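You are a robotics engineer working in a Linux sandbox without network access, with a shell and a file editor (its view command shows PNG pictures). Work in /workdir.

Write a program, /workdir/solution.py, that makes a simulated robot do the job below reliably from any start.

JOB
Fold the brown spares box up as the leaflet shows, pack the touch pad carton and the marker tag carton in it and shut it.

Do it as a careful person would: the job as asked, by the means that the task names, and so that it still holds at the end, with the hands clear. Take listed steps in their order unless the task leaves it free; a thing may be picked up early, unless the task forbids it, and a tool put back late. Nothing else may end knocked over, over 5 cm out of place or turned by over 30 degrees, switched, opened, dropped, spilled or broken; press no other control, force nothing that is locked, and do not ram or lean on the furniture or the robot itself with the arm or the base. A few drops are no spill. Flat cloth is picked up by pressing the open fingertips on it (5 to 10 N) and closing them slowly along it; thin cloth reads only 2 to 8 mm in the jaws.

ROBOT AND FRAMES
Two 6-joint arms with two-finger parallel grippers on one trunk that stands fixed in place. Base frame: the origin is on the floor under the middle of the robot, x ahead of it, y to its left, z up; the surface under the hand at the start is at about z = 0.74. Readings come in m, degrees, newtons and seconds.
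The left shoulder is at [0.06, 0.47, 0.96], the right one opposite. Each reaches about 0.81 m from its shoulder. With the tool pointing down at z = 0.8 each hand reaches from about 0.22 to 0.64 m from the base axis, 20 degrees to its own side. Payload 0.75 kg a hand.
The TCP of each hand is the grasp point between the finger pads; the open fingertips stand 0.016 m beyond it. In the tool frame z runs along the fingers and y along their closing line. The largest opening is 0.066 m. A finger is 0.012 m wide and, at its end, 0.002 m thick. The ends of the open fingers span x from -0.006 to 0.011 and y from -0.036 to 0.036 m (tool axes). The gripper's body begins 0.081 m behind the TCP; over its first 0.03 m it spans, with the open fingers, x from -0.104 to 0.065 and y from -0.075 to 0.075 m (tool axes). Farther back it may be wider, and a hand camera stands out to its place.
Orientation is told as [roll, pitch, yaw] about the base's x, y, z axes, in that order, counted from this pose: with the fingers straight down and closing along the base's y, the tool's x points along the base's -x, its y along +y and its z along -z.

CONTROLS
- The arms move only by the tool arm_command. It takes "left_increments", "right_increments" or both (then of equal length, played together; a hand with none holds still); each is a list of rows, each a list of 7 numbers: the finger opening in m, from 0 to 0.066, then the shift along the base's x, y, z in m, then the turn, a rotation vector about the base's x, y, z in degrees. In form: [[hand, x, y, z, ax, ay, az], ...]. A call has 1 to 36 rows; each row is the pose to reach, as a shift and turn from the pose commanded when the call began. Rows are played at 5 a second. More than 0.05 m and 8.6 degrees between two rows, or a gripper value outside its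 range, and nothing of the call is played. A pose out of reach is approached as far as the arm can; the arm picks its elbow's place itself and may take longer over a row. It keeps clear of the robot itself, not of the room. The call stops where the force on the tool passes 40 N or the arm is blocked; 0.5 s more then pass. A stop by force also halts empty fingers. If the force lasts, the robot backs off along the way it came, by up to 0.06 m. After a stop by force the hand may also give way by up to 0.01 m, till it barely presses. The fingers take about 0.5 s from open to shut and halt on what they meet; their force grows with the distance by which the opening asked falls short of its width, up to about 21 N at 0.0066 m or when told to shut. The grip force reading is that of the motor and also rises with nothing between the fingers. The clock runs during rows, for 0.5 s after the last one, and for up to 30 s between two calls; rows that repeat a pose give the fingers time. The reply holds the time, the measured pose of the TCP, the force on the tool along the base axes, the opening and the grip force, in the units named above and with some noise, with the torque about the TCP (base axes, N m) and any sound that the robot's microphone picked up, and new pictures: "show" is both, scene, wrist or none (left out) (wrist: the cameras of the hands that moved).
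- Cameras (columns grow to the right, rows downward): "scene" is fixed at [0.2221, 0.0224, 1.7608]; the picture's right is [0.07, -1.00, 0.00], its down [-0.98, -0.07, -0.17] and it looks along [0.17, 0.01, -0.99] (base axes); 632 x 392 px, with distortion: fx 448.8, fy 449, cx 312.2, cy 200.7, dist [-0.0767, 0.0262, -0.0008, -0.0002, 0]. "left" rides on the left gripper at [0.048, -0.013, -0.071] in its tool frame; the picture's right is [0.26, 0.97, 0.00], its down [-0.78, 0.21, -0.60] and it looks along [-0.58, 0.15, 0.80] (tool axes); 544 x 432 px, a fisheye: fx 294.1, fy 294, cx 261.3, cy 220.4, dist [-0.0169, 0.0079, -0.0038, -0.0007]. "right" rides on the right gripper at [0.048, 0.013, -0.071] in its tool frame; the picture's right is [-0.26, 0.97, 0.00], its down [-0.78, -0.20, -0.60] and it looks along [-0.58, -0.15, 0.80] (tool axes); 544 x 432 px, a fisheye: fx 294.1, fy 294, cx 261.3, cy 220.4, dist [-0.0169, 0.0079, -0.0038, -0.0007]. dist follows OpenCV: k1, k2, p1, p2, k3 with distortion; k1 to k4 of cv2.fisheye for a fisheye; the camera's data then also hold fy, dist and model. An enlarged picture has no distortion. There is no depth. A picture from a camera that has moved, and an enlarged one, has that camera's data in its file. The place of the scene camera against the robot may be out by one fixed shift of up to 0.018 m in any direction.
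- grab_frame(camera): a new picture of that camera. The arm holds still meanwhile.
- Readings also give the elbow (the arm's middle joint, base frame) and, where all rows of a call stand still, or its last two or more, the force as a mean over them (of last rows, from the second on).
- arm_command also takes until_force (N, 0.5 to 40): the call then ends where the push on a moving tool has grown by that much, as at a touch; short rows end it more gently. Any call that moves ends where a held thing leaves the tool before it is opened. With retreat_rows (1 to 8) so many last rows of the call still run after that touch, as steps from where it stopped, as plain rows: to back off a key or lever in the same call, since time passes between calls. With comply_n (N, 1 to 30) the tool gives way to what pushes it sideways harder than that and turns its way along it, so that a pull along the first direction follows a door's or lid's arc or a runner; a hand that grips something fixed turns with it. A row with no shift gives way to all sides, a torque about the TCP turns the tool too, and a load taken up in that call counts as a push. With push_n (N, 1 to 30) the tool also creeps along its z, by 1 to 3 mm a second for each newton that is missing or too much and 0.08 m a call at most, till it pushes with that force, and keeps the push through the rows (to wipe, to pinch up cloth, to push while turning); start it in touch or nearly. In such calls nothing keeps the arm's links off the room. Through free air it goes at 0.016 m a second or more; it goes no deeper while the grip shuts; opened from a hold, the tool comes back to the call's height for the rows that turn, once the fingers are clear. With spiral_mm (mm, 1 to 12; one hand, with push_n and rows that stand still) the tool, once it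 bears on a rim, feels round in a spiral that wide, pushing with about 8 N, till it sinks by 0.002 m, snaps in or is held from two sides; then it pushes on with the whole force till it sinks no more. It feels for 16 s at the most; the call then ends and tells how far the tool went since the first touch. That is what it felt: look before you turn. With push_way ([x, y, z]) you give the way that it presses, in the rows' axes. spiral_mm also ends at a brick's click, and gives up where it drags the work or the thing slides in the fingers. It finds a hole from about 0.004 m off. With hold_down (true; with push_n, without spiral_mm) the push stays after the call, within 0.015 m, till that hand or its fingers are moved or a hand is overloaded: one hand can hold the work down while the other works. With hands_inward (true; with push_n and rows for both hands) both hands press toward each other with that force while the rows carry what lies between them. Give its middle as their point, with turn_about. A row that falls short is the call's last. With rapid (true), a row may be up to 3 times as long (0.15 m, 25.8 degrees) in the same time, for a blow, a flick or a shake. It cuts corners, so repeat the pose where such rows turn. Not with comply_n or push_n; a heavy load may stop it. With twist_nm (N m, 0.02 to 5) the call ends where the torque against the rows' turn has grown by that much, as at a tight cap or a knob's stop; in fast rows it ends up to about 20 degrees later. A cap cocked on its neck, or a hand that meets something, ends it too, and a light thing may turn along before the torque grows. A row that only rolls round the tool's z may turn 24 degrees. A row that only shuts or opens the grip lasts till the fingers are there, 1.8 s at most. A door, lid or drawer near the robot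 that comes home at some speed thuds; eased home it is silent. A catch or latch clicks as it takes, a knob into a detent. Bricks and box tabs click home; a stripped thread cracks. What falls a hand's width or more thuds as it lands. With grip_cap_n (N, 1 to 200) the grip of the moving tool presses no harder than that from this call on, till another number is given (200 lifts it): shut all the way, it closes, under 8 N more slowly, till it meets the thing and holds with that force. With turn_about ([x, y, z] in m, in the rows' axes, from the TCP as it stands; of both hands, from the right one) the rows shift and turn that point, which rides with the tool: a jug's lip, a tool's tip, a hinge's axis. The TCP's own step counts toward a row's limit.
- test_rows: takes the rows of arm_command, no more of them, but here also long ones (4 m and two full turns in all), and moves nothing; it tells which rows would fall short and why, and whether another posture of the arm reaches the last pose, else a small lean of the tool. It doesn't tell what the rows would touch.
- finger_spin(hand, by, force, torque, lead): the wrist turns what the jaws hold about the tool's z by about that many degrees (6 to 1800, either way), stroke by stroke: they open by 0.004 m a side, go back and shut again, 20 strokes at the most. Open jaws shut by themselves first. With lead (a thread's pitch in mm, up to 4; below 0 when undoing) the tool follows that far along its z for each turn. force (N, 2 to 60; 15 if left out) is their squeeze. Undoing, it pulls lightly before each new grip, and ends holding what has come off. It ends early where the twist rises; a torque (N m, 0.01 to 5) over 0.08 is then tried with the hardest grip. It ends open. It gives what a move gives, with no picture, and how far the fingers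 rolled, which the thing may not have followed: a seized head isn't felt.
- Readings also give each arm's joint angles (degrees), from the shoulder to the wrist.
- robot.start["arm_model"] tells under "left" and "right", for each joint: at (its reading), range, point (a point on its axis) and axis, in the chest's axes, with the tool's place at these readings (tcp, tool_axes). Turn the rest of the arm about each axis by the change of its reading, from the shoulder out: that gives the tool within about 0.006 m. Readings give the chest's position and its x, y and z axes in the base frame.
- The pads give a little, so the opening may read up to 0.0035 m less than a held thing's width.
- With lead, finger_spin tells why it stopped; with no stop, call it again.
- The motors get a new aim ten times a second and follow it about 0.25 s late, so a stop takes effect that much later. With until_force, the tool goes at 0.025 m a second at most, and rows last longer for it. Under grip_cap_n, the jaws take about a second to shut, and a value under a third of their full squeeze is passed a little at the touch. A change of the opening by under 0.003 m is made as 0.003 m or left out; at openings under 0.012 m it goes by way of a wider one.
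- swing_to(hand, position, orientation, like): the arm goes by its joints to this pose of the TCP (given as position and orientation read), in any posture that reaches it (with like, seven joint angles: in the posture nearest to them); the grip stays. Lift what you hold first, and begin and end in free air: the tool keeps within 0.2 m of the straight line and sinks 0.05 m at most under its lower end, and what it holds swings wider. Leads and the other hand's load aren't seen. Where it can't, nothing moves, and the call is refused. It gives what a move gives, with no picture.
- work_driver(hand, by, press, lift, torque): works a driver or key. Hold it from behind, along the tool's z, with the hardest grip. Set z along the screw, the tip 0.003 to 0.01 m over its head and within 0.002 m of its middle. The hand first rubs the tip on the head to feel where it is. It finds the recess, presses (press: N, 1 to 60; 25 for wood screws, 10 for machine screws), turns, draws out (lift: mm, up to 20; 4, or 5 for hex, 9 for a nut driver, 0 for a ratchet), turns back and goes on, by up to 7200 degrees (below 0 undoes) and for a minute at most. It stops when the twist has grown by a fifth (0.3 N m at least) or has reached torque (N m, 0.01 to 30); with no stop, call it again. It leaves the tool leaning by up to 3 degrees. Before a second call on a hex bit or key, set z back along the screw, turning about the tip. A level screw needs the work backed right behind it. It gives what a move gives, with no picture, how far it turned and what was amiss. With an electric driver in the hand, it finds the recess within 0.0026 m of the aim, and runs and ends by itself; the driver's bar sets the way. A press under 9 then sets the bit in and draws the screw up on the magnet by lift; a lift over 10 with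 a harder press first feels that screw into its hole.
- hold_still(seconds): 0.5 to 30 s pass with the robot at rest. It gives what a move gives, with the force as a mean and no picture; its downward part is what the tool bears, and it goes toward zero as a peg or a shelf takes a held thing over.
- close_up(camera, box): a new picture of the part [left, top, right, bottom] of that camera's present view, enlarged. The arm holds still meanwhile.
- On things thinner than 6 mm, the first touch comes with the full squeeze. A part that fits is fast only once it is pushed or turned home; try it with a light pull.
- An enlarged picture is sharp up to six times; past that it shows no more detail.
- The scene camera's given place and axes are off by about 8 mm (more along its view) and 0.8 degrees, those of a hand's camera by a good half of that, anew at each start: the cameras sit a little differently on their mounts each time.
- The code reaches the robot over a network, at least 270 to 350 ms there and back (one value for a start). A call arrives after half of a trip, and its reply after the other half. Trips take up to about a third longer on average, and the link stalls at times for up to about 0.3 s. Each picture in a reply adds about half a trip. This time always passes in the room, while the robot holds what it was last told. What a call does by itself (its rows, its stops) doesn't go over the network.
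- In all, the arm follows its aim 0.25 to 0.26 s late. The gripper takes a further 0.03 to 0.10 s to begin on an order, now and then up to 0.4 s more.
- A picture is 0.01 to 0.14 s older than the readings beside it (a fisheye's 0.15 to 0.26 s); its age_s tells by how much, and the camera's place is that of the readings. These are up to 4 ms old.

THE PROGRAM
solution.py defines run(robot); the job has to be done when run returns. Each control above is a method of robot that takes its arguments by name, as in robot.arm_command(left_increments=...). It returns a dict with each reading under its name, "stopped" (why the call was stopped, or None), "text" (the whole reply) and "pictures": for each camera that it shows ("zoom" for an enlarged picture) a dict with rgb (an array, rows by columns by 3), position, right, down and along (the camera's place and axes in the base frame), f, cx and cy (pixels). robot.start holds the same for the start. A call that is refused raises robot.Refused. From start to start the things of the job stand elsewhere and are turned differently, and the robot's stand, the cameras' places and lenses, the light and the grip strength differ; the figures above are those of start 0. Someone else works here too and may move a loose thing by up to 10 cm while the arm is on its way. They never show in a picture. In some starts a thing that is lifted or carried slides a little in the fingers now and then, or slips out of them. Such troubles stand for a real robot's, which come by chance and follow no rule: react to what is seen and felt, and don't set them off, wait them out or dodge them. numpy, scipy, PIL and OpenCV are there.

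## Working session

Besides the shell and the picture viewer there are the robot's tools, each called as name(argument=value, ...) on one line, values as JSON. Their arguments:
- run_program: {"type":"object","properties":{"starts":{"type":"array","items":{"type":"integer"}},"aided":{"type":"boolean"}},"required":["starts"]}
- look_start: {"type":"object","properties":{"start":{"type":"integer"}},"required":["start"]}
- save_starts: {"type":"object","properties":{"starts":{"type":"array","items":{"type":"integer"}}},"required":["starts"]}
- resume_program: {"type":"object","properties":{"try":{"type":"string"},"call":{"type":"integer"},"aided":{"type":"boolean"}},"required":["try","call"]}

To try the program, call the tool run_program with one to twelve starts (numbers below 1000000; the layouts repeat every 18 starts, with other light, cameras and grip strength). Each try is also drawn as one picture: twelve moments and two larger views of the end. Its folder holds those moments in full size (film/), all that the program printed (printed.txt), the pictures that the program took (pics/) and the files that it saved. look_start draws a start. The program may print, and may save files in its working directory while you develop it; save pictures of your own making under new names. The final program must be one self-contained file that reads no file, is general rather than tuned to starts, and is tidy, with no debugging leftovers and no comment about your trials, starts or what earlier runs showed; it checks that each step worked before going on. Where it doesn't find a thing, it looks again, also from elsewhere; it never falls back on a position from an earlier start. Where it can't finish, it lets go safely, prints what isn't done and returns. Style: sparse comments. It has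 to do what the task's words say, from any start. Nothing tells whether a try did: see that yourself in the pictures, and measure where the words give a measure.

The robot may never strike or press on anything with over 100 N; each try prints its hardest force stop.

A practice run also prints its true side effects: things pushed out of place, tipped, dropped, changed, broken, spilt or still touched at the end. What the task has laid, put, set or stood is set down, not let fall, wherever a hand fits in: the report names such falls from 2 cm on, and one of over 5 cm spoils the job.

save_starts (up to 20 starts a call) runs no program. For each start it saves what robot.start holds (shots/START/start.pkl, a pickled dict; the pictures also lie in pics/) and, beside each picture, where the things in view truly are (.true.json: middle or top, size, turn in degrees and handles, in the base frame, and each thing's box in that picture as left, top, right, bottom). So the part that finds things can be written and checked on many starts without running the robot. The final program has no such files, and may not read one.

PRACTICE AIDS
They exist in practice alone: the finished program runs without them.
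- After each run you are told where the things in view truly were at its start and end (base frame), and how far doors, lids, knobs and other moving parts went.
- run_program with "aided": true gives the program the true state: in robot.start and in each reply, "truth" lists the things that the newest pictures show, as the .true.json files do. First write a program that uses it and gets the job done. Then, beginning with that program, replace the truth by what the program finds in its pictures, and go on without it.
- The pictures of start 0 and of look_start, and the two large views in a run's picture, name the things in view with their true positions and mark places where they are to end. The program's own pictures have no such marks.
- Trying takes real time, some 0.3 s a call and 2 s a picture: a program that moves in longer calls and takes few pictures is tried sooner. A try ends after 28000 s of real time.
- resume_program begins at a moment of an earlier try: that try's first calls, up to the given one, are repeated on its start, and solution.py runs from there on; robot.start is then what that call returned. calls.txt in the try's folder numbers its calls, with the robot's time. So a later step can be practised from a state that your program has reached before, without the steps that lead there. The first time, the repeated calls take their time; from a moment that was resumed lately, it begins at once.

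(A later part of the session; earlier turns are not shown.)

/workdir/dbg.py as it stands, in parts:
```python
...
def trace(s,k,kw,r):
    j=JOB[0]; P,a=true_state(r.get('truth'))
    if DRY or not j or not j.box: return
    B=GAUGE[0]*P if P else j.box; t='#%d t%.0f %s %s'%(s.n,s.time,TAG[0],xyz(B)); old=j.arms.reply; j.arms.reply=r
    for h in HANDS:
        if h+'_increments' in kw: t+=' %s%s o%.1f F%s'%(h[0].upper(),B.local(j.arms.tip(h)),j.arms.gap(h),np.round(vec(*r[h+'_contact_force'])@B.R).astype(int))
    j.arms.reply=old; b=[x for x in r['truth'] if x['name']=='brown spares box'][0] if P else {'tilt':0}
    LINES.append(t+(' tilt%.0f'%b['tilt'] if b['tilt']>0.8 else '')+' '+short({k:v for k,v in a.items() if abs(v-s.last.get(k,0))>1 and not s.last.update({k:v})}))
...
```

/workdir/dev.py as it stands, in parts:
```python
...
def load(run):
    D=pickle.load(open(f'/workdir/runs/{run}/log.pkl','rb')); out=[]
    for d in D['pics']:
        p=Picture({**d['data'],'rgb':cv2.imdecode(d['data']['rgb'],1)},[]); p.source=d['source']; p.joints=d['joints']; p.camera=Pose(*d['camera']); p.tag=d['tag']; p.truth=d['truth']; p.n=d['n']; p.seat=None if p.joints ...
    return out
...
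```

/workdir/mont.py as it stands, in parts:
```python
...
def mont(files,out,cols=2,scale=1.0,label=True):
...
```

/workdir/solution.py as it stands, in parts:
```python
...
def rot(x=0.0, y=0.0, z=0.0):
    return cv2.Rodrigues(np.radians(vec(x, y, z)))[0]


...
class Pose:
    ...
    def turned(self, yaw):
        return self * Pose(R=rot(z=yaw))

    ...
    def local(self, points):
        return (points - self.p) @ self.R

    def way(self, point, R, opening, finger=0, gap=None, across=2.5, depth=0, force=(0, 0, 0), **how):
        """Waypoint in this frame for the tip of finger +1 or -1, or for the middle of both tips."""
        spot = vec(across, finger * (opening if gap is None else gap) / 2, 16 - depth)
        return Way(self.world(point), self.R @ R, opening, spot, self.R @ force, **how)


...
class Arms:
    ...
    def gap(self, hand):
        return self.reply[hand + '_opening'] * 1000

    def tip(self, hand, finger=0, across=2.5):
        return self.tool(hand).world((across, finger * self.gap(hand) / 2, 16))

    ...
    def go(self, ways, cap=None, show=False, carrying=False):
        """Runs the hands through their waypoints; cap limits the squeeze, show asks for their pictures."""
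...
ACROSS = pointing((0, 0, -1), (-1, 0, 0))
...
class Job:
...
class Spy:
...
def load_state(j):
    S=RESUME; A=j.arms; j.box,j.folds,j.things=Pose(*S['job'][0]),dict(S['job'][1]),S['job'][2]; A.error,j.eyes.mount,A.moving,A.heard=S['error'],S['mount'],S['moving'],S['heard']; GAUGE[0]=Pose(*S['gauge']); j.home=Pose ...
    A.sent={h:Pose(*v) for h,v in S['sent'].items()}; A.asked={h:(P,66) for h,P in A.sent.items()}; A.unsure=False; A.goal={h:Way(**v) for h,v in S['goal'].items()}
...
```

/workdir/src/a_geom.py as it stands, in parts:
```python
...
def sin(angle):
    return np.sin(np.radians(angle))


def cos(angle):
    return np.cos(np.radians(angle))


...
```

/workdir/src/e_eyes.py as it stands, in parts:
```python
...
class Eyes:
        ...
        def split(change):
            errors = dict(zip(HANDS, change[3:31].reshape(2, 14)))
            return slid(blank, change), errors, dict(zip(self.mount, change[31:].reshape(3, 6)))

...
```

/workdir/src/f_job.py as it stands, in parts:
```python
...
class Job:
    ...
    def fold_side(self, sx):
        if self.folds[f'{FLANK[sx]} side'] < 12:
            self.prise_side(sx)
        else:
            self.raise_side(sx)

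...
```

```bash
cd /workdir && cat mk.sh dbg.py m.py dry.py; ls runs | tail -30; ls runs/073_start115
```

```text
# sh mk.sh [RUN STEP [LAST_STEP]] : build solution.py for development; with RUN STEP, for resume_program
cat src/[a-g]_*.py dbg.py m.py > solution.py
[ -n "$1" ] && python - "$@" <<'P'
import sys,pickle,base64
S=pickle.load(open(f'runs/{sys.argv[1]}/log.pkl','rb'))['states'][sys.argv[2]]; S['name']=sys.argv[2]; S['last']=sys.argv[3] if len(sys.argv)>3 else None
open('solution.py','a').write(f"\nimport base64\nRESUME=pickle.loads(base64.b64decode({base64.b64encode(pickle.dumps(S))!r}))\n"); print('resume',sys.argv[1],'call',S['n'])
P
true


# ---- development only ----
import pickle, os
np.set_printoptions(precision=1, suppress=True, linewidth=200)
SHORT={'left side':'near side','right side':'far side','left front ear':'near front ear','right front ear':'far front ear','left back ear':'near back ear','right back ear':'far back ear','front wall':'front wall','wall top':'wall top','inner wall':'inner wall','back wall':'back wall','lid':'lid','left lid wing':'near wing','right lid wing':'far wing','lid flap':'flap'}
ABBR={'near side':'Ns','far side':'Fs','near front ear':'NF','far front ear':'FF','near back ear':'NB','far back ear':'FB','front wall':'fw','wall top':'wt','inner wall':'iw','back wall':'bw','lid':'lid','near wing':'Nw','far wing':'Fw','flap':'fl'}
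MID={'far side':(110.6,0),'near side':(-110.6,0),'far front ear':(110.6,-118),'near front ear':(-110.6,-118),'far back ear':(110,115.6),'near back ear':(-110,115.6),'front wall':(0,-115.6),'wall top':(0,-143),'inner wall':(0,-170),'back wall':(0,115.6),'lid':(0,226.2),'flap':(0,332.5)}
def true_state(truth,old={}):
    T={t['name']:t for t in truth or []}; b=T.get('brown spares box')
    if not b: return None,{}
    a={v:T['brown spares box '+k]['now'] for k,v in SHORT.items() if 'brown spares box '+k in T}; C={v:vec(*T['brown spares box '+k]['centre'])*1e3 for k,v in SHORT.items() if 'brown spares box '+k in T}
    c0=vec(*b['centre'])*1e3
    if 'lid' in a and 'back wall' not in a:
        c=C['lid']-c0; v=complex(c@vec(-sin(b['yaw']),cos(b['yaw']),0)-91.6,c[2])/(48.1+86.5*np.exp(1j*np.radians(a['lid']))); a['back wall']=float(np.degrees(np.angle(v)))
    F=panels(Pose(),a); P=[vec(0,0)]; Q=[c0[:2]]
    def known(k): return k=='floor' or (k in a and known(CREASES[k][0]))
    for k in MID:
        if k in C and known(k): P.append(F[k].world((*MID[k],1.5))[:2]); Q.append(C[k][:2])
    P=np.array(P)@[1,1j]; Q=np.array(Q)@[1,1j]
    z=((Q-Q.mean())*np.conj(P-P.mean())).sum()+1e4*np.exp(1j*np.radians(b['yaw'])); z/=abs(z); c=Q.mean()-z*P.mean()
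    return Pose.on_table(c.real,c.imag,np.degrees(np.angle(z))),a
def xyz(P): return vec(*P.p[:2],heading(P.R[:,0]))
def short(a): return ' '.join('%s=%.0f'%(ABBR[k],a[k]) for k in ABBR if abs(a.get(k,0))>1.5)
class Spy:
    def __init__(s,robot): s.r=robot; s.start=dict(robot.start,pictures={'scene':{**RESUME['scene'],'rgb':np.full((392,632,3),128,np.uint8)}}) if RESUME else robot.start; s.Refused=robot.Refused; s.n=RESUME['n'] if RESUME else 0; s.truth=robot.start.get('truth'); s.time=robot.start['time']; s.angles=dict(RESUME['job'][1]) if RESUME else {}; s.last={}
    def __getattr__(s,k):
        def f(**kw):
            r=getattr(s.r,k)(**kw); s.n+=1; s.truth=r.get('truth') or s.truth; s.time=r.get('time',s.time)
            s.angles.update(true_state(r.get('truth'))[1])
            if TRACE and k!='close_up': trace(s,k,kw,r)
            if r.get('stopped'): print('  #%d STOP'%s.n,r['stopped'][:90])
            odd=[l for l in r['text'].split('\n') if l.strip() and not re.match(r'time|left_|right_|chest|heard|stop|pictures?:|\w+ joints allow',l)] if k in ('arm_command','swing_to') else []
            if odd: print('  #%d TEXT'%s.n,' | '.join(odd)[:500])
            if 'heard' in r['text']: print('  #%d'%s.n,re.findall('heard:.*',r['text']))
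            return r
        return f
PICS=[]; STATES={}; TAG=['']
_develop=Eyes.develop
def develop(self,source,data):
    p=_develop(self,source,data)
    if not DRY and JOB[0]: PICS.append(dict(tag=TAG[0],n=self.robot.n,source=source,data={**data,'rgb':cv2.imencode('.png',data['rgb'])[1]},joints=getattr(p,'joints',None),camera=(p.camera.p,p.camera.R),truth=self.robot.truth,angles=dict(self.robot.angles),gauge=(GAUGE[0].p,GAUGE[0].R),belief=(((JOB[0].box or BASE).p,(JOB[0].box or BASE).R),dict(JOB[0].folds))))
    return p
Eyes.develop=develop
DRY=False; RESUME=None; TRACE=True; JOB=[None]; GAUGE=[Pose()]; LINES=[]
def trace(s,k,kw,r):
    j=JOB[0]; P,a=true_state(r.get('truth'))
    if DRY or not j or not j.box: return
    B=GAUGE[0]*P if P else j.box; t='#%d t%.0f %s %s'%(s.n,s.time,TAG[0],xyz(B)); old=j.arms.reply; j.arms.reply=r
    for h in HANDS:
        if h+'_increments' in kw: t+=' %s%s o%.1f F%s'%(h[0].upper(),B.local(j.arms.tip(h)),j.arms.gap(h),np.round(vec(*r[h+'_contact_force'])@B.R).astype(int))
    j.arms.reply=old; b=[x for x in r['truth'] if x['name']=='brown spares box'][0] if P else {'tilt':0}
    LINES.append(t+(' tilt%.0f'%b['tilt'] if b['tilt']>0.8 else '')+' '+short({k:v for k,v in a.items() if abs(v-s.last.get(k,0))>1 and not s.last.update({k:v})}))
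def pk(P): return P and (P.p,P.R)
def save_state(j,name):
    A=j.arms; STATES[name]=dict(n=j.eyes.robot.n,job=(pk(j.box),dict(j.folds),j.things,pk(j.home),j.off_table,dict(j.shortfall)),error=A.error,mount=j.eyes.mount,moving=dict(A.moving),gauge=pk(GAUGE[0]),
        sent={h:pk(P) for h,P in A.sent.items()},goal={h:vars(w) for h,w in A.goal.items()},heard=A.heard,tints={k:list(v) for k,v in j.eyes.tints.items()},scene={**j.eyes.scene.data,'rgb':None})
def load_state(j):
    S=RESUME; A=j.arms; j.box,j.folds,j.things=Pose(*S['job'][0]),dict(S['job'][1]),S['job'][2]; A.error,j.eyes.mount,A.moving,A.heard=S['error'],S['mount'],S['moving'],S['heard']; GAUGE[0]=Pose(*S['gauge']); j.home=Pose(*S['job'][3]); j.off_table,j.shortfall=S['job'][4:6]; j.eyes.tints=S.get('tints') or {k:[] for k in j.eyes.tints}
    A.sent={h:Pose(*v) for h,v in S['sent'].items()}; A.asked={h:(P,66) for h,P in A.sent.items()}; A.unsure=False; A.goal={h:Way(**v) for h,v in S['goal'].items()}
_run=run
VERBOSE=False
_survey=Job.survey; _carry=carry_out; _find=Job.find_blank; _attempt=attempt; _measure=measure_box
def measure_box(*a):
    r=_measure(*a)
    if r[2]<0.9: print('  fit %.2f'%r[2])
    return r
def survey(j,worked):
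    name=TAG[0]; TAG[0]+='.'; _survey(j,worked); TAG[0]=name; R=j.eyes.robot; t='== %s #%d %s %s'%(name,R.n,xyz(j.box),short({k:j.folds[k] for k in worked+('lid',)*('back wall' in worked)+FRONT*('front wall' in worked)}))
    if R.truth and not DRY:
        d=xyz((GAUGE[0]*true_state(R.truth)[0]).inverse()*j.box); e={k:j.folds[k]-v for k,v in R.angles.items()}
        bad=('POSE%s'%d if abs(d*(1,1,3)).max()>2.2 else '')+' '.join('%s%+.0f'%(ABBR[k],v) for k,v in e.items() if abs(v)>(4 if k in worked else 9))
        if bad: t+=' ERR '+bad
    LINES.append(t); SUMMARY.append(t)
def attempt(j,act):
    TAG[0]=getattr(act,'func',act).__name__+''.join('%+d'%v for v in getattr(act,'args',())); save_state(j,str(len(STATES))); STATES[str(len(STATES)-1)]['step']=STEP[0]; LINES.append('-- state %d'%(len(STATES)-1))
    n=j.eyes.robot.n; ok=_attempt(j,act)
    if not ok: print('  (in %s, state %d, #%d-%d)'%(TAG[0],len(STATES)-1,n,j.eyes.robot.n))
    return ok
def find_blank(j):
    TAG[0]='cal'
    if RESUME: load_state(j); j.survey(()) if 'pack' in RESUME['step'] else 0; return
    _find(j)
    if j.box and j.eyes.robot.truth and not DRY: GAUGE[0]=j.box*true_state(j.eyes.robot.truth)[0].inverse()
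STEP=['']; SUMMARY=[]; COUNT=[]
def carry_out(j,step):
    if RESUME and not STEP[0] and step.name!=RESUME['step']: return
    if RESUME and RESUME['last'] and RESUME['last'] in STEP[0]: return
    STEP[0]=step.name; n=len(SUMMARY)
    try: _carry(j,step)
    finally: COUNT.append(len(SUMMARY)-n)
_init=Job.__init__
def init(j,robot): _init(j,robot); JOB[0]=j
Job.survey,Job.find_blank,Job.__init__=survey,find_blank,init
def run(robot):
    try: _run(Spy(robot))
    finally:
        print('tries',''.join(map(str,COUNT)),*[s for s in SUMMARY[:-1] if 'ERR' in s][:4],*SUMMARY[-1:],sep='\n')
        if not DRY: pickle.dump(dict(pics=PICS,states=STATES),open('log.pkl','wb')); open('trace.txt','w').write('\n'.join(LINES))
"kinematic dry run with clearance checks: python dry.py layout..."
import sys,pickle,json,io,contextlib,traceback,itertools
import lib0
cn=dict(vars(lib0)); exec(open('box0.py').read(),cn); exec(open('coll.py').read(),cn)
ns={}; exec(compile(open('solution.py').read(),'solution.py','exec'),ns); globals().update({k:v for k,v in ns.items() if not k.startswith('__')}); ns['DRY']=True; ns['RESUME']=None
Hull,_box,hdist=cn['Hull'],cn['_box'],cn['hdist']; I=(np.eye(3),np.zeros(3))
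TRUE=json.load(open('true_pose.json'))
def obstacles(st):
    T={x['name']:x for x in json.load(open(f'shots/{st}/pics/000_scene.true.json'))['things']}; O={}
    for k in('touch pad carton','marker tag carton'):
        s=vec(*T[k]['size'])*500; O[k[:6]]=(Hull(_box((-s[0],s[0]),(-s[1],s[1]),(-s[2],s[2]))),(rot(z=T[k]['yaw']),vec(*T[k]['centre'])*1e3))
    b={9:(.5,-.42),14:(.72,-.1)}.get(st) or T['tennis ball']['centre']; u=np.random.default_rng(0).normal(size=(60,3)); O['ball']=(Hull(unit(u)*35,20),(np.eye(3),vec(b[0]*1e3,b[1]*1e3,777)))
    L=[(665,165,740),(425,517,740),(779,246,1002),(541,598,1002),(900,330,740)] if st==14 else [(640,-150,740),(640,350,740),(782,-150,1002),(782,350,1002),(950,0,740)]
    O['leaflet']=(Hull(np.array(L,float),20),I); return O
class Mock:
    class Refused(Exception): pass
    def __init__(s,st):
        s.start=pickle.load(open(f'shots/{st}/start.pkl','rb')); s.start['truth']=json.load(open(f'shots/{st}/pics/000_scene.true.json'))['things']; s.r=dict(s.start,stopped=None,text='heard: click, click'); s.c={}; s.r['pictures']['zoom']=s.r['pictures']['scene']
    def put(s,h,P,o=None):
        s.r=dict(s.r); s.r[h+'_position']=list(P.p/1e3); s.r[h+'_orientation']=list(Rotation.from_matrix(P.R@DOWN).as_euler('xyz',degrees=True)); s.c[h]=P
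        if o is not None: s.r[h+'_opening']=o if o>0 or s.r[h+"_opening"]<0.05 else 0.062 if s.r[h+"_opening"]>0.06 else 0.052
    def arm_command(s,**k):
        for h in HANDS:
            rows=k.get(h+'_increments')
            if not rows: continue
            assert len(rows)<=36; P=last=s.c[h]
            for r in rows:
                N=Pose(P.p+vec(*r[1:4])*1e3,rot(*r[4:])@P.R); assert norm(N.p-last.p)<=50 and norm(rotvec(N.R@last.R.T))<=8.6 and 0<=r[0]<=0.066; last=N; s.put(h,N,r[0])
        return s.r
    def swing_to(s,hand,position,orientation,like=None): s.put(hand,Pose(vec(*position)*1e3,Rotation.from_euler('xyz',orientation,degrees=True).as_matrix()@DOWN)); return s.r
    def grab_frame(s,**k): return s.r
    close_up=hold_still=grab_frame
import os; ONLY=os.environ.get('FROM')
go0=Arms.go; SEEN={}; CUR={}
OLD={'near side':'Ls','far side':'Rs','near front ear':'LF','far front ear':'RF','near back ear':'LB','far back ear':'RB','front wall':'fw','wall top':'wt','inner wall':'iw','back wall':'bw','lid':'lid','near wing':'Lw','far wing':'Rw','flap':'fl'}
def go(g,ways,**k):
    path=g.path(ways); cur=dict(g.goal); bad={}; last={}
    for i,row in enumerate(path):
        cur.update(row)
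        for h,w in row.items():
            q=joints(h,w.tool())
            if q is None: bad[h[0],'REACH']=0; continue
            if q[1]>65 or q[4]<14 or abs(q[5])>170 or abs(q[3])>170 or q[4]>121 or (h in last and abs(q-last[h]).max()>20): bad[h[0],'JOINT']=str(q.round())
            last[h]=q
        if i%3 and i<len(path)-1: continue
        G={h:cn['gripper'](h,w.tool().p/1e3,w.R,max(w.opening,2*abs(w.spot[1]))/1e3) for h,w in cur.items()}; job=CUR.get('job')
        D=cn['clearance'](G,(job.box.p/1e3,job.box.R,{OLD[k]:v for k,v in job.folds.items()}) if job and job.box and any(w.free for own in ways.values() for w in own) and not any(w.free is False for own in ways.values() for w in own[:1]) and i<free_rows(g,ways) else None)
        for h,gr in G.items():
            for kk,(a,T) in gr.items():
                for n,(b,U) in OBS.items(): D[h[0]+':'+kk,n]=hdist(a,T,b,U)
        for kk,d in D.items():
            if d<(-3 if kk[0][2:4] in('f+','f-') and kk[1]=='table' else 8): bad[kk]=min(round(d),bad.get(kk,99))
    if bad:
        f=[x for x in traceback.extract_stack() if x.filename=='solution.py' and x.name not in('go','from_hands','approach')][-1]; t='  %s:%d '%(f.name,f.lineno)+' '.join('%s-%s:%s'%(*k,v) for k,v in bad.items())
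        if t not in SEEN: SEEN[t]=1; print(st,t,file=sys.stderr)
    go0(g,ways,**k)
def free_rows(g,ways):
    n=max(max([i+1 for i,w in enumerate(own) if w.free],default=0) for own in ways.values()); return len(g.path({h:own[:n] for h,own in ways.items()}))
Arms.go=go
tool0=Arms.tool; Arms.tool=lambda s,h: s.goal[h].tool() if getattr(s,'unsure',1)==False else tool0(s,h)
init0=Job.__init__
def init(s,r): init0(s,r); CUR['job']=s
Job.__init__=init
def adjust(s,blank,pictures): s.contours=[]; t=TRUE[st]; return Pose.on_table(t[0]*1e3,t[1]*1e3,t[2])
Eyes.adjust=adjust

Job.check_swing=lambda j: None
fetch0=Job.fetch
def fetch(j,c,pose,slot):
    fetch0(j,c,pose,slot); g=j.arms.goal['right'].point; print(st,'fetch',c.name,pose.p.round(),g.round(),file=sys.stderr); CP[c.name]=Pose.on_table(*g[:2],heading(pose.R[:,0])); OBS.pop(c.name[:6],0)
Job.fetch=fetch
pack0=Job.pack
def pack(j):
    c,slot=j.unpacked()[0]; OBS.pop(c.name[:6],0); p=CP[c.name]; pack0(j)
    if p is CP[c.name]: CP[c.name]=slot
Job.pack=pack
ns['search_carton']=lambda pics,c,mid,reach,*a: None if a and reach!=40 else CP[c.name] if norm(CP[c.name].p-mid)<reach*1.4 else None
ns['measure_box']=lambda v,box,folds,w:(HOOK(box,folds,w) or (box,folds,1)); ns['fit_box']=lambda v,box,folds,r:(box,folds,1)
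clutter0=ns['clutter']; ns['clutter']=lambda p:(np.vstack([Pose(U[1],U[0]).world(np.array([(x,y,0) for x in (-25,0,25) for y in (-55,0,55)])*(1,1 if n!='ball' else .5,1)) for n,(b,U) in OBS.items() if n!='leaflet']),clutter0(p)[1])
gap0=Arms.gap; Arms.gap=lambda s,h: 50 if 'pack' in ns['TAG'][0] and s.goal[h].opening==0 else gap0(s,h)
def HOOK(box,folds,w): return None
if os.environ.get('HOOK'): exec(open(os.environ['HOOK']).read())
for st in map(int,sys.argv[1:]):
    OBS=obstacles(st); m=Mock(st); T={x['name']:x for x in m.start.pop('truth')}; CP={c.name:Pose.on_table(T[c.name]['centre'][0]*1e3,T[c.name]['centre'][1]*1e3,T[c.name]['yaw']) for c in CARTONS}
    for k in ('SUMMARY','COUNT'): ns[k].clear()
    with contextlib.redirect_stdout(io.StringIO()) as o: ns['run'](m)
    print(st,*[l for l in o.getvalue().split('\n') if l[:2]!='==' and 'heard' not in l])
067_start48
068_start48
069_start100
069_start101
069_start102
069_start103
069_start104
069_start105
069_start106
069_start107
069_start108
069_start109
070_start101
070_start103
070_start105
070_start106
070_start108
070_start109
071_start103
072_start103
073_start101
073_start105
073_start110
073_start111
073_start112
073_start114
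073_start115
073_start116
073_start117
073_start131
calls.txt
film
film.png
log.pkl
pics
printed.txt
solution.py
trace.txt
```

```bash
cd /workdir && cat runs/073_start115/trace.txt | sed -n 1,75p; for r in 073_start110 073_start116 073_start117; do grep prise runs/$r/trace.txt | head -30; echo; done
```

```text
-- state 0
-- state 1
#14 t63 move_home [477.8  39.4  -5. ] L[-45.3 254.8  98.3] o0.0 F[-10   2   1] R[  14.7 -177.2   90.6] o0.0 F[-8 -8  1] 
#15 t68 move_home [477.8  39.4  -5. ] L[ -5.8 294.7  88.4] o0.0 F[-5  1  2] R[  7.7 -24.5  87.7] o0.0 F[ -9 -12   1] 
#16 t77 move_home [388.6  37.3   1.5] L[-24.  291.7  92.1] o0.0 F[ 0  0 -7] R[-13.2 -27.8  91. ] o0.0 F[ 0 -1 -6] 
#17 t80 move_home. [388.6  37.2   1.5] L[-55.7 330.6 309.5] o65.8 F[ 3 -1 -4] R[ -72.4 -245.7  247. ] o66.1 F[9 6 1] 
== move_home #18 [388.5  37.    1.5] 
-- state 2
#19 t88 fold_side+1 [388.7  37.2   1.5] L[105.   67.2  58.6] o65.8 F[ 3 -3  4] R[107.2 -64.   58.4] o58.0 F[-7 -6  2] 
#20 t92 fold_side+1 [388.7  37.2   1.5] L[106.2  67.7   2.6] o65.3 F[-11  10  22] R[110.1 -63.5   4.2] o58.9 F[ 2  1 22] 
#21 t94 fold_side+1 [389.2  37.8   1.3] L[107.3  67.5   2.2] o61.8 F[14 -9 23] 
#22 t99 fold_side+1 [389.2  37.9   1.3] L[105.   67.5   5.4] o57.7 F[ 13 -10  17] Fs=8
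#23 t101 fold_side+1 [389.2  38.    1.4] R[106.6 -63.5   4.9] o51.9 F[ 5  1 18] 
#24 t104 fold_side+1 [388.3  37.2   1.8] L[ 73.4 167.9 119.1] o65.8 F[11 -8 -3] 
#25 t107 fold_side+1 [388.3  37.3   1.8] R[105.3 -63.4  11.4] o51.0 F[ 7  4 17] Fs=24
#26 t111 fold_side+1 [387.3  37.2   1.6] R[ 99.9 -63.4  21.9] o44.4 F[ 6  4 21] Fs=58
#27 t115 fold_side+1 [386.5  37.2   1.5] R[114.5 -62.6 101.3] o62.3 F[ 0  1 -6] Fs=27
#28 t120 fold_side+1. [386.5  37.1   1.5] L[-58.9 331.2 309. ] o65.8 F[ 9 -1  2] R[ -75.8 -242.1  248.3] o66.1 F[9 5 1] 
== fold_side+1 #29 [386.   37.    1.5] Fs=21 FB=2 ERR Fs-5
-- state 3
#30 t128 fold_side+1 [386.5  37.2   1.5] L[120.9  20.2  61. ] o39.7 F[ 2 -1  4] R[-39.5 -34.1  55.7] o0.0 F[1 2 4] 
#31 t132 fold_side+1 [386.5  37.2   1.5] L[110.9  20.5   9.3] o40.3 F[ 15 -10  -5] R[-38.8 -33.6   6. ] o0.0 F[-5 -8 22] Fs=21
#32 t135 fold_side+1 [386.3  37.2   1.6] L[71.4 21.  38.9] o40.6 F[ 16 -10  -2] R[-38.6 -33.5   6. ] o0.0 F[-5 -3 21] Fs=85
#33 t138 fold_side+1 [386.2  37.6   1.7] L[39.4 21.  27.6] o41.2 F[15 -9  8] Fs=139 FF=-7 FB=-7
#34 t140 fold_side+1 [386.1  37.6   1.7] L[37.4 21.1 26.2] o41.5 F[16 -7  7] Fs=143 FF=-17 FB=-17
#35 t141 fold_side+1 [385.6  38.    1.9] L[37.1 21.  25.2] o41.5 F[16 -9  8] Fs=145 FF=-22 FB=-22
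#36 t146 fold_side+1 [384.5  38.7   2.5] Fs=147 FF=-30 FB=-30
#37 t150 fold_side+1 [384.4  39.1   2.6] L[ 78.7  17.8 101.1] o39.7 F[ 0 -1 -7] R[-38.5 -33.9   5.8] o0.0 F[-3 -3 26] Fs=87 FF=-13 FB=-13
#38 t152 fold_side+1 [383.1  36.4   2.7] R[-38.1 -34.1 108.1] o0.0 F[-1  1 -7] 
#39 t157 fold_side+1. [383.2  36.4   2.7] L[-52.6 333.8 309.7] o65.8 F[8 0 3] R[ -79.8 -239.3  248.2] o66.1 F[9 6 0] 
== fold_side+1 #40 [383.3  36.2   2.8] Fs=88 FF=-13 FB=-13
-- state 4
#41 t167 fold_side-1 [383.1  36.4   2.7] L[-110.8   62.4   64.5] o57.7 F[ 2 -2  5] R[-105.6  -66.8   58.3] o66.1 F[1 2 3] 
#42 t170 fold_side-1 [383.3  36.2   2.6] L[-110.3   62.3    5.7] o57.7 F[-4 10 24] R[-106.2  -68.7    2.3] o65.8 F[-2 -4 26] 
#43 t172 fold_side-1 [383.3  36.2   2.6] R[-102.8  -68.8    2.4] o59.2 F[ -9 -11  24] 
#44 t177 fold_side-1 [383.7  36.2   2.7] R[-102.8  -68.8    5.9] o58.9 F[-7 -7 25] Ns=9
#45 t179 fold_side-1 [383.8  36.2   2.7] L[-107.9   62.3    5.4] o52.2 F[-7  9 22] 
#46 t182 fold_side-1 [384.6  36.4   2.8] R[ -72.3 -169.3  119.4] o65.8 F[ 8  8 -3] 
#47 t185 fold_side-1 [384.9  36.2   2.8] L[-106.5   62.3   11.7] o51.6 F[-6  5 24] Ns=25
#48 t189 fold_side-1 [385.2  36.2   2.9] L[-100.7   62.2   23. ] o44.4 F[-12   9  23] Ns=59
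#49 t193 fold_side-1 [368.5  41.8   4.3] L[-96.8  59.7  97.3] o61.8 F[  7 -11  -7] tilt36 Ns=27 fw=-8 wt=-2 iw=-2 bw=-2
#50 t197 fold_side-1. [388.  457.7  82.9] L[-100.2   61.8  311.6] o65.3 F[  0 -15   5] R[-670.4   -7.1  248.5] o65.8 F[ 6 -8  1] tilt35 Ns=24 bw=25 lid=-60
#52 t205 fold_side-1. [477.8 578.   82.3] L[-99.9 163.8 260.3] o65.8 F[ 1 -8  5] R[-1091.6    32.9   260.9] o65.8 F[ 1 -8  1] tilt4 Ns=23 Fs=86 bw=27 lid=-14
#53 t205 fold_side-1. [477.  578.1  82.4] tilt4 FF=-10 fw=2
#54 t209 fold_side-1. [478.  577.9  82.3] L[-231.   136.2  310.1] o65.8 F[-1  7 -5] R[-801.8   59.9  248.7] o65.8 F[-6  6 -1] tilt4 
#56 t215 fold_side-1. [478.4 578.   82.3] L[-101.9  165.4  259.2] o65.8 F[ 2 -7  3] R[-1091.7    31.6   259.9] o65.8 F[ 0 -5  2] tilt4 
#57 t215 fold_side-1. [478.4 578.   82.3] tilt4 
#58 t219 fold_side-1. [478.6 578.   82.3] L[-231.1  135.8  310.3] o65.8 F[-1  6 -6] R[-801.1   59.   248.2] o65.8 F[-4  5 -1] tilt4 
#60 t225 fold_side-1. [478.7 578.   82.3] L[-101.1  165.6  260.6] o65.8 F[ 1 -8  4] R[-1092.6    32.3   259.5] o65.8 F[ 0 -7  2] tilt4 
#61 t225 fold_side-1. [478.7 578.   82.3] tilt4 
#62 t229 fold_side-1. [478.9 578.1  82.3] L[-100.   166.6  309.9] o65.8 F[-1  0 -7] R[-1093.7    34.5   309.9] o65.8 F[-1  1 -6] tilt4 
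```

```bash
cd /workdir && ls runs/073_start115/pics | head -60; cat mont.py; sed -n 40,52p runs/073_start115/calls.txt | cut -c1-200
```

```text
000_left.json
000_left.png
000_right.json
000_right.png
000_scene.json
000_scene.png
005_scene.json
005_scene.png
006_zoom.json
006_zoom.png
007_left.json
007_left.png
007_right.json
007_right.png
008_left.json
008_left.png
008_right.json
008_right.png
010_left.json
010_left.png
010_right.json
010_right.png
011_left.json
011_left.png
011_right.json
011_right.png
013_left.json
013_left.png
013_right.json
013_right.png
014_left.json
014_left.png
014_right.json
014_right.png
016_left.json
016_left.png
016_right.json
016_right.png
017_left.json
017_left.png
017_right.json
017_right.png
021_left.json
021_left.png
021_right.json
021_right.png
025_left.json
025_left.png
025_right.json
025_right.png
026_zoom.json
026_zoom.png
027_left.json
027_left.png
027_right.json
027_right.png
041_left.json
041_left.png
041_right.json
041_right.png
import sys,cv2,numpy as np
def mont(files,out,cols=2,scale=1.0,label=True):
    ims=[cv2.imread(f) if isinstance(f,str) else f for f in files]
    if label:
        for f,im in zip(files,ims):
            if isinstance(f,str): cv2.putText(im,f.split('/')[-1][:-4],(4,16),0,0.55,(0,255,255),2)
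    h=max(i.shape[0] for i in ims); w=max(i.shape[1] for i in ims)
    rows=(len(ims)+cols-1)//cols
    M=np.zeros((rows*h,cols*w,3),np.uint8)
    for k,i in enumerate(ims):
        M[k//cols*h:k//cols*h+i.shape[0],k%cols*w:k%cols*w+i.shape[1]]=i
    if scale!=1: M=cv2.resize(M,None,fx=scale,fy=scale,interpolation=cv2.INTER_AREA if scale<1 else cv2.INTER_CUBIC)
    cv2.imwrite(out,M)
if __name__=='__main__':
    mont(sys.argv[4:],sys.argv[1],int(sys.argv[2]),float(sys.argv[3]))
40 157.8 s close_up
41 166.9 s arm_command
42 170.2 s arm_command
43 172.2 s arm_command
44 176.8 s arm_command
45 178.8 s arm_command
46 182.3 s arm_command
47 185.0 s arm_command
48 189.1 s arm_command
49 192.6 s arm_command
50 197.4 s arm_command
51 198.2 s close_up
52 204.9 s arm_command
```

```bash
cd /workdir && cat > /tmp/p.py <<'E'
import pickle,cv2,sys
from mont import mont
L=pickle.load(open('runs/073_start115/log.pkl','rb'))['pics']
ims=[]
for p in L:
    if p['n'] in (41,50,51):
        print(p['n'],p['source'],p['tag'])
        im=cv2.imdecode(p['data']['rgb'],1)[:,:,::-1].copy()
        if p['source']!='right': ims.append(cv2.resize(im,(544,432)))
rm=None
mont(ims,'v/a.png',3,1.0)
E
rm -f v/a.png; PYTHONPATH=. python /tmp/p.py
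```

```text
Traceback (most recent call last):
  File "/tmp/p.py", line 1, in <module>
    import pickle,cv2,sys
ModuleNotFoundError: No module named 'cv2'
```

View /workdir/v/a.png

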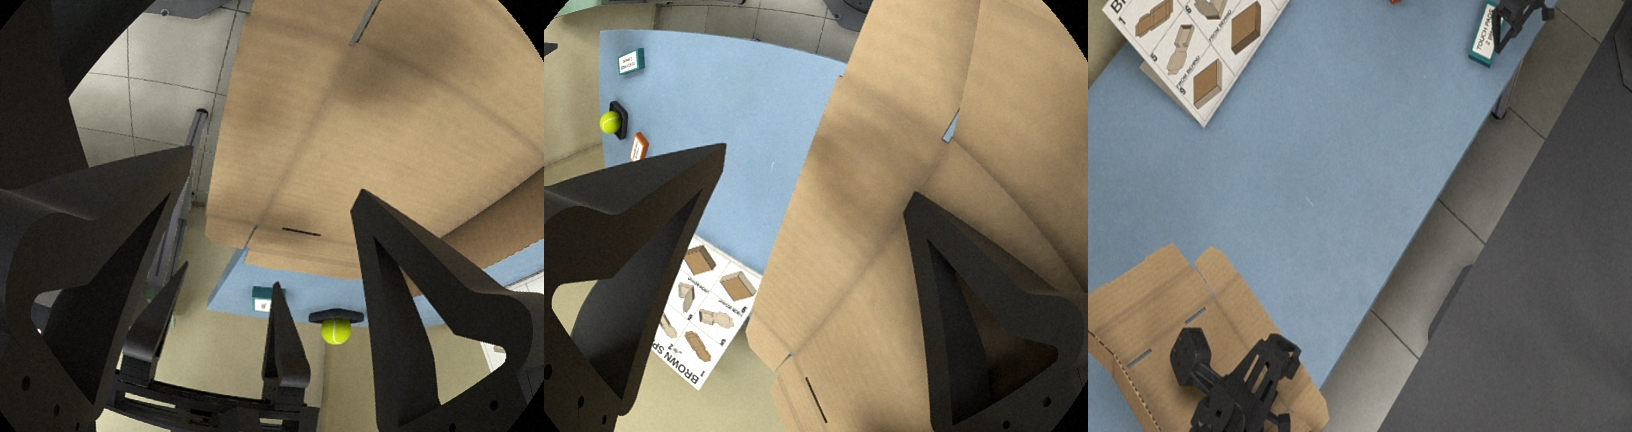

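```bash
cd /workdir && cat > /tmp/r.py <<'E'
import re,glob,sys,numpy as np
def P(l): return np.array(re.search(r'\[([^\]]*)\]',l)[1].split(),float)
for d in sorted(sum([glob.glob('runs/%s*'%a) for a in sys.argv[1:]],[])):
    try: L=open(d+'/trace.txt').read().split('\n')
    except: continue
    for i,l in enumerate(L):
        m=re.search(r'fold_side([+-]1) .* [LR]\[([^\]]*)\] o(4\d\.\d) F\[([^\]]*)\].* [NF]s=(5\d|6\d)',l)
        if m and l.count('] o')==1 and 'fold_side' in L[i+1]:
            t=np.array(m[2].split(),float); o=float(m[3]); n=L[i+1]
            print(d[5:],m[1],'A x%.1f z%.1f o%.1f'%(abs(t[0])-o/2*np.cos(np.radians(50)),t[2]-o/2*np.sin(np.radians(50)),o),m[5],'moved',np.round(P(n)-P(l),1),n[n.rfind(']')+1:])
E
python /tmp/r.py 065 07
```

```text
065_start36 +1 A x84.8 z6.0 o44.5 59 moved [-1.   0.  -0.1]  Fs=27
065_start36 -1 A x85.5 z5.5 o44.6 58 moved [ 3.5 -1.   0.5]  Ns=26
065_start38 +1 A x84.9 z5.8 o44.6 59 moved [-0.8  0.  -0.1]  Fs=27
065_start38 -1 A x85.8 z4.9 o44.3 59 moved [ 3.6 -2.   0.3]  Ns=26
065_start39 +1 A x84.0 z4.5 o44.4 59 moved [-1.1  0.  -0.2]  Fs=27
065_start39 -1 A x85.8 z5.3 o45.3 55 moved [ 3.7 -1.4  0.6]  Ns=25
065_start41 +1 A x84.9 z5.5 o44.5 58 moved [-0.9  0.1 -0.1]  Fs=27
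065_start41 -1 A x86.8 z5.1 o44.7 57 moved [ 4.3 -1.9  0.6]  Ns=26
065_start43 +1 A x84.7 z4.9 o45.5 58 moved [-1.1  0.3  0.3]  Fs=26
065_start43 -1 A x85.9 z5.1 o45.1 59 moved [ 3.2 -0.1  0.8]  Ns=27
065_start45 +1 A x84.3 z4.6 o44.4 59 moved [-0.7  0.5  0. ]  Fs=27
065_start45 -1 A x84.7 z5.8 o45.1 58 moved [ 3.3 -0.2  0.4]  Ns=26
065_start46 +1 A x85.2 z5.5 o44.2 58 moved [-1.   0.2 -0.2]  Fs=27
065_start46 -1 A x86.3 z5.2 o44.5 57 moved [ 3.8 -1.2  0.3]  Ns=25
065_start48 +1 A x86.8 z3.8 o44.2 58 moved [-1.   0.3 -0.3]  Fs=25
065_start48 -1 A x84.9 z6.1 o45.4 55 moved [ 3.1 -1.2  0.1]  Ns=24
065_start50 +1 A x86.4 z5.3 o44.5 59 moved [-1.1  0.2  0.3]  Fs=26
065_start50 -1 A x86.1 z5.8 o44.5 57 moved [ 3.1 -0.8  0.4]  Ns=25
065_start53 +1 A x84.6 z5.6 o44.5 59 moved [-0.5  0.1  0. ]  Fs=27
065_start53 -1 A x85.9 z4.3 o45.1 57 moved [ 3.7 -0.7  0.4]  Ns=26
070_start101 +1 A x92.6 z2.8 o44.6 59 moved [-1.4  0.3  0.6]  Fs=27
070_start101 -1 A x86.8 z5.6 o44.3 59 moved [ 3.6 -1.   0.2]  Ns=26
070_start103 +1 A x84.5 z6.4 o44.5 58 moved [-1.   0.1 -0.1]  Fs=25
070_start103 -1 A x86.6 z5.8 o44.2 60 moved [ 4.5 -2.   0.7]  Ns=26
070_start106 +1 A x85.0 z5.7 o44.4 59 moved [-0.9  0.2 -0.1]  Fs=26
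070_start106 -1 A x85.6 z5.2 o45.1 57 moved [ 3.9 -0.7  0.6]  Ns=26
070_start108 +1 A x85.5 z4.7 o44.4 60 moved [-0.7  0.4 -0.1]  Fs=28
070_start108 -1 A x86.4 z6.1 o44.6 57 moved [ 3.1 -1.   0.2]  Ns=26
070_start109 +1 A x86.9 z5.2 o44.2 58 moved [-0.8  0.   0.1]  Fs=25
070_start109 -1 A x84.3 z5.9 o45.8 56 moved [ 5.  -2.2  0.6]  Ns=26
073_start101 +1 A x86.2 z3.8 o44.6 58 moved [-0.9  0.1 -0.2]  Fs=27
073_start101 -1 A x86.4 z5.4 o44.6 60 moved [ 4.2 -1.5  0.4]  Ns=27
073_start105 +1 A x85.3 z5.3 o44.3 59 moved [ 0.7 -0.2  0.5]  Fs=27
073_start105 -1 A x86.6 z6.0 o44.6 58 moved [ 4.3 -1.6  0.6]  Ns=26
073_start110 +1 A x86.0 z4.5 o44.5 59 moved [-1.1  0.2  0. ]  Fs=28
073_start110 -1 A x84.7 z5.5 o45.6 56 moved [ 4.3 -1.6  0.5]  Ns=26
073_start111 +1 A x83.6 z5.6 o44.6 59 moved [-1.3  0.5 -0.4]  Fs=26
073_start111 -1 A x86.4 z4.6 o44.4 58 moved [ 2.8 -0.4  0.1]  Ns=26
073_start112 +1 A x85.2 z5.7 o44.5 59 moved [-1.3  0.1 -0.2]  Fs=25
073_start112 -1 A x86.5 z5.3 o44.5 58 moved [ 4.1 -2.1  0.2]  Ns=26
073_start114 +1 A x86.3 z4.7 o44.1 59 moved [-1.1  0.  -0.2]  Fs=27
073_start114 -1 A x86.0 z5.3 o45.3 56 moved [ 3.6 -1.1  0.4]  Ns=25
073_start115 +1 A x85.6 z4.9 o44.4 58 moved [-0.8  0.  -0.1]  Fs=27
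073_start115 -1 A x86.4 z6.0 o44.4 59 moved [-16.7   5.6   1.4]  tilt36 Ns=27 fw=-8 wt=-2 iw=-2 bw=-2
073_start116 +1 A x84.9 z4.9 o44.0 59 moved [-1.5 -0.1 -0.2]  Fs=27
073_start116 -1 A x85.9 z4.9 o45.1 58 moved [ 4.2 -0.9  0.6]  Ns=26
073_start117 +1 A x83.5 z6.0 o44.5 59 moved [-0.9  0.  -0.2]  Fs=27
073_start117 -1 A x85.6 z4.6 o45.1 59 moved [ 2.1 -0.7  0.2]  Ns=26
073_start131 +1 A x84.8 z2.8 o44.5 58 moved [-1.   0.2  0. ]  Fs=27
073_start131 -1 A x82.4 z5.4 o47.3 59 moved [ 4.5 -1.2  0.8]  Ns=28
```

resume_program(try="073_start115", call=40, aided=true)

```text
start 115: the program ran to its end; ended at 195 s after 11 calls; force stops 0; side effects: none; picture: runs/074_start115/film.png
truly, at the start (base frame, m): brown spares box middle [0.479, 0.037, 0.741], turned -5.0 degrees; touch pad carton middle [0.389, -0.313, 0.749], turned -165.0 degrees; brown spares box inside top [0.48, 0.039, 0.743], turned -5.0 degrees; marker tag carton middle [0.63, -0.271, 0.749], turned 64.0 degrees; brown spares box left side middle [0.369, 0.048, 0.741], turned to 0.0 degrees (shut 90.0, open 0.0); brown spares box left back ear middle [0.381, 0.163, 0.741], turned to 0.0 degrees (shut 90.0, open 0.0); brown spares box left front ear middle [0.358, -0.069, 0.741], turned to -0.0 degrees (shut 90.0, open 0.0); brown spares box back wall middle [0.491, 0.153, 0.741], turned to -0.0 degrees (shut 90.0, open 0.0); brown spares box front wall middle [0.468, -0.078, 0.741], turned to -0.0 degrees (shut 90.0, open 0.0); brown spares box left lid wing middle [0.401, 0.276, 0.741], turned to 0.0 degrees (shut 90.0, open 0.0); brown spares box wall top middle [0.466, -0.105, 0.741], turned to -0.0 degrees (shut 90.0, open 0.0); brown spares box inner wall middle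 [0.463, -0.132, 0.741], turned to 0.0 degrees (shut 90.0, open 0.0); brown spares box lid middle [0.501, 0.263, 0.741], turned to 0.0 degrees (shut 90.0, open 0.0); brown spares box right side middle [0.59, 0.027, 0.741], turned to 0.0 degrees (shut 90.0, open 0.0); tennis ball middle [0.569, -0.391, 0.777], turned -105.0 degrees; brown spares box right back ear middle [0.6, 0.142, 0.741], turned to 0.0 degrees (shut 90.0, open 0.0)
truly, at the end (base frame, m): brown spares box middle [0.392, 0.035, 0.741], turned 3.0 degrees; touch pad carton middle [0.389, -0.313, 0.749], turned -165.0 degrees; brown spares box inside top [0.392, 0.036, 0.743], turned 3.0 degrees; marker tag carton middle [0.63, -0.271, 0.749], turned 64.0 degrees; brown spares box left front ear middle [0.291, -0.089, 0.752], turned to 0.0 degrees (shut 90.0, open 0.0); brown spares box inner wall middle [0.401, -0.135, 0.742], turned to -0.0 degrees (shut 90.0, open 0.0); brown spares box wall top middle [0.4, -0.108, 0.742], turned to -0.1 degrees (shut 90.0, open 0.0); brown spares box front wall middle [0.398, -0.081, 0.742], turned to 0.2 degrees (shut 90.0, open 0.0); brown spares box lid flap middle [0.373, 0.366, 0.742], turned to 0.1 degrees (shut 90.0, open 0.0); brown spares box right front ear middle [0.493, -0.076, 0.765], turned to -13.2 degrees (shut 90.0, open 0.0); brown spares box left lid wing middle [0.278, 0.258, 0.742], turned to 0.2 degrees (shut 90.0, open 0.0); brown spares box lid middle [0.379, 0.261, 0.742], turned to -0.2 degrees (shut 90.0, open 0.0); brown spares box left side middle [0.284, 0.029, 0.753], turned to 27.2 degrees (shut 90.0, open 0.0); brown spares box right lid wing middle [0.479, 0.27, 0.742], turned to 0.2 degrees (shut 90.0, open 0.0); tennis ball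 middle [0.569, -0.391, 0.777], turned -105.0 degrees; brown spares box right side middle [0.48, 0.04, 0.766], turned to 86.3 degrees (shut 90.0, open 0.0)
truly, parts that move: brown spares box left side turns from 90 (shut) to 0 (open) degrees: 0 at the start, 0 to 59.3 on the way, 27.2 at the end; brown spares box left back ear turns from 90 (shut) to 0 (open) degrees: 0 at the start, 0 to 0.2 on the way, 0.2 at the end; brown spares box left front ear turns from 90 (shut) to 0 (open) degrees: -0 at the start, -0 to -0 on the way, 0 at the end; brown spares box back wall turns from 90 (shut) to 0 (open) degrees: -0 at the start, -0 to 0.3 on the way, 0.2 at the end; brown spares box front wall turns from 90 (shut) to 0 (open) degrees: -0 at the start, -0 to 0.2 on the way, 0.2 at the end; brown spares box left lid wing turns from 90 (shut) to 0 (open) degrees: 0 at the start, 0 to 0.2 on the way, 0.2 at the end; brown spares box wall top turns from 90 (shut) to 0 (open) degrees: -0 at the start, -0.1 to -0 on the way, -0.1 at the end; brown spares box inner wall turns from 90 (shut) to 0 (open) degrees: 0 at the start, 0 to 0 on the way, -0 at the end
The box is folded, packed and shut.
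tries
1
== fold_side-1 #51 [389.9  35.7   3.9] Ns=25 NF=2 NB=3
```

```bash
cd /workdir && grep fold_side runs/074_start115/trace.txt; cat > /tmp/rel.py <<'E'

def run(robot):
    R=Spy(robot); j=Job(R); load_state(j); TAG[0]='rel'; self=j; sx=-1; roller='left'
    def roll(tilt, opening, z=2, x=81, **how):
        R = rot(y=-tilt) @ rot(x=np.interp(tilt, (3, 22), (25, 8))) @ ACROSS
        return self.box.turned(90 - 90 * sx).way((x, -68, z), R, opening, 1, across=8.5, **how)
    x = sx * self.box.local(self.arms.tip(roller, 1, 8.5))[0]; print(x,self.arms.gap(roller))
    VARIANT(self,roll,roller,x)
    print('\n'.join(LINES))
def VARIANT(self,roll,roller,x):
    self.go({roller: [roll(25, 0, x=x, gap=self.arms.gap(roller) + 1, force=(0, 0, -12)),
                          roll(25, 62, 6, x, wait=2), roll(20, 62, 90, x)]})
E
sh mk.sh 074_start115 rel && cat /tmp/rel.py >> solution.py
```

```text
#41 t164 fold_side-1 [383.1  36.4   2.7] L[-109.9   62.2   64.7] o57.7 F[ 1 -1  5] R[-105.3  -66.5   58.5] o66.1 F[1 3 4] Fs=87 FF=-13 FB=-13
#42 t167 fold_side-1 [383.1  36.4   2.7] L[-110.3   62.6    5.4] o57.4 F[-4 10 26] R[-105.   -69.2    2.1] o65.8 F[-3 -4 26] 
#43 t169 fold_side-1 [383.3  36.4   2.6] R[-102.3  -69.6    2.2] o60.3 F[ -8 -10  24] 
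#44 t174 fold_side-1 [383.7  36.4   2.7] R[-102.1  -69.4    5.6] o60.0 F[ -9 -12  25] Ns=9
#45 t176 fold_side-1 [383.8  36.4   2.7] L[-107.6   62.5    5.5] o52.2 F[-9 10 23] 
#46 t179 fold_side-1 [384.6  36.2   2.8] R[ -71.5 -169.1  119.7] o65.8 F[ 7  9 -4] 
#47 t182 fold_side-1 [384.8  36.1   2.8] L[-106.4   62.6   11.9] o51.3 F[-10  11  25] Ns=25
#48 t186 fold_side-1 [386.2  36.1   2.9] L[-100.2   62.6   22.8] o45.8 F[-12  10  24] Ns=59
#49 t189 fold_side-1 [390.1  36.    3.8] L[-116.5   64.9  100.2] o62.1 F[ 6 -8 -6] Ns=27
#50 t194 fold_side-1. [390.2  36.1   3.7] L[-56.3 334.7 310.3] o66.1 F[ 8 -1  2] R[ -94.2 -239.2  248.2] o65.8 F[9 5 1] 
== fold_side-1 #51 [389.9  35.7   3.9] Ns=25 NF=2 NB=3
resume 074_start115 call 48
```

resume_program(try="073_start115", call=48, aided=true)

```text
start 115: the program ran to its end; ended at 193 s after 1 calls; force stops 0; side effects: flat box is still touched; flat box inner is still touched; flat box left side is still touched; picture: runs/075_start115/film.png
truly, at the start (base frame, m): brown spares box middle [0.479, 0.037, 0.741], turned -5.0 degrees; touch pad carton middle [0.389, -0.313, 0.749], turned -165.0 degrees; brown spares box inside top [0.48, 0.039, 0.743], turned -5.0 degrees; marker tag carton middle [0.63, -0.271, 0.749], turned 64.0 degrees; brown spares box left side middle [0.369, 0.048, 0.741], turned to 0.0 degrees (shut 90.0, open 0.0); brown spares box left back ear middle [0.381, 0.163, 0.741], turned to 0.0 degrees (shut 90.0, open 0.0); brown spares box left front ear middle [0.358, -0.069, 0.741], turned to -0.0 degrees (shut 90.0, open 0.0); brown spares box back wall middle [0.491, 0.153, 0.741], turned to -0.0 degrees (shut 90.0, open 0.0); brown spares box front wall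 middle [0.468, -0.078, 0.741], turned to -0.0 degrees (shut 90.0, open 0.0); brown spares box left lid wing middle [0.401, 0.276, 0.741], turned to 0.0 degrees (shut 90.0, open 0.0); brown spares box wall top middle [0.466, -0.105, 0.741], turned to -0.0 degrees (shut 90.0, open 0.0); brown spares box inner wall middle [0.463, -0.132, 0.741], turned to 0.0 degrees (shut 90.0, open 0.0); brown spares box lid middle [0.501, 0.263, 0.741], turned to 0.0 degrees (shut 90.0, open 0.0); brown spares box right side middle [0.59, 0.027, 0.741], turned to 0.0 degrees (shut 90.0, open 0.0); tennis ball middle [0.569, -0.391, 0.777], turned -105.0 degrees; brown spares box right back ear middle [0.6, 0.142, 0.741], turned to 0.0 degrees (shut 90.0, open 0.0)
truly, at the end (base frame, m): brown spares box middle [0.373, 0.04, 0.879], turned 5.0 degrees; touch pad carton middle [0.389, -0.313, 0.749], turned -165.0 degrees; brown spares box inside top [0.372, 0.042, 0.88], turned 5.0 degrees; marker tag carton middle [0.63, -0.271, 0.749], turned 64.0 degrees; brown spares box left back ear middle [0.274, 0.147, 0.817], turned to 0.2 degrees (shut 90.0, open 0.0); brown spares box left side middle [0.279, 0.032, 0.826], turned to 27.0 degrees (shut 90.0, open 0.0); brown spares box inner wall middle [0.388, -0.129, 0.881], turned to -1.7 degrees (shut 90.0, open 0.0); brown spares box wall top middle [0.383, -0.102, 0.883], turned to -2.6 degrees (shut 90.0, open 0.0); brown spares box left front ear middle [0.284, -0.085, 0.835], turned to 0.0 degrees (shut 90.0, open 0.0); brown spares box front wall middle [0.38, -0.075, 0.885], turned to -8.6 degrees (shut 90.0, open 0.0); brown spares box back wall middle [0.369, 0.155, 0.869], turned to -1.7 degrees (shut 90.0, open 0.0);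 brown spares box right front ear middle [0.442, -0.068, 0.961], turned to -13.2 degrees (shut 90.0, open 0.0); brown spares box left lid wing middle [0.285, 0.261, 0.799], turned to 0.2 degrees (shut 90.0, open 0.0); brown spares box right side middle [0.431, 0.048, 0.949], turned to 86.4 degrees (shut 90.0, open 0.0); brown spares box right back ear middle [0.432, 0.162, 0.943], turned to -13.2 degrees (shut 90.0, open 0.0); brown spares box lid middle [0.368, 0.265, 0.857], turned to -1.0 degrees (shut 90.0, open 0.0)
truly, parts that move: brown spares box left side turns from 90 (shut) to 0 (open) degrees: 0 at the start, 0 to 59.1 on the way, 27 at the end; brown spares box left back ear turns from 90 (shut) to 0 (open) degrees: 0 at the start, 0 to 0.2 on the way, 0.2 at the end; brown spares box left front ear turns from 90 (shut) to 0 (open) degrees: -0 at the start, -0 to -0 on the way, 0 at the end; brown spares box back wall turns from 90 (shut) to 0 (open) degrees: -0 at the start, -1.7 to 0.3 on the way, -1.7 at the end; brown spares box front wall turns from 90 (shut) to 0 (open) degrees: -0 at the start, -8.6 to -0 on the way, -8.6 at the end; brown spares box left lid wing turns from 90 (shut) to 0 (open) degrees: 0 at the start, 0 to 0.2 on the way, 0.2 at the end; brown spares box wall top turns from 90 (shut) to 0 (open) degrees: -0 at the start, -2.6 to -0 on the way, -2.6 at the end; brown spares box inner wall turns from 90 (shut) to 0 (open) degrees: 0 at the start, -1.7 to 0 on the way, -1.7 at the end
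85.30409969392215 44.4
#49 t193 rel [368.3  41.2   4. ] L[-97.3  59.7  97.8] o61.8 F[  8 -11  -6] tilt36 Ns=27 Fs=86 FF=-13 FB=-13 fw=-9 wt=-3 iw=-2 bw=-2
```

```bash
cd /workdir && cat > /tmp/v1.py <<'E'
def VARIANT(self,roll,roller,x):
    g=self.arms.gap(roller)
    self.go({roller: [roll(50, 0, x=x, gap=g, force=(0, 0, -4),wait=2)]})
    self.go({roller: [roll(50, 62, 6, x-3, wait=2)]})
    self.go({roller: [roll(50, 62, 14, x-10,step=4)]})
    self.go({roller: [roll(20, 62, 90, x-10)]})
E
sh mk.sh 074_start115 rel && cat /tmp/rel.py /tmp/v1.py >> solution.py
```

```text
resume 074_start115 call 48
```

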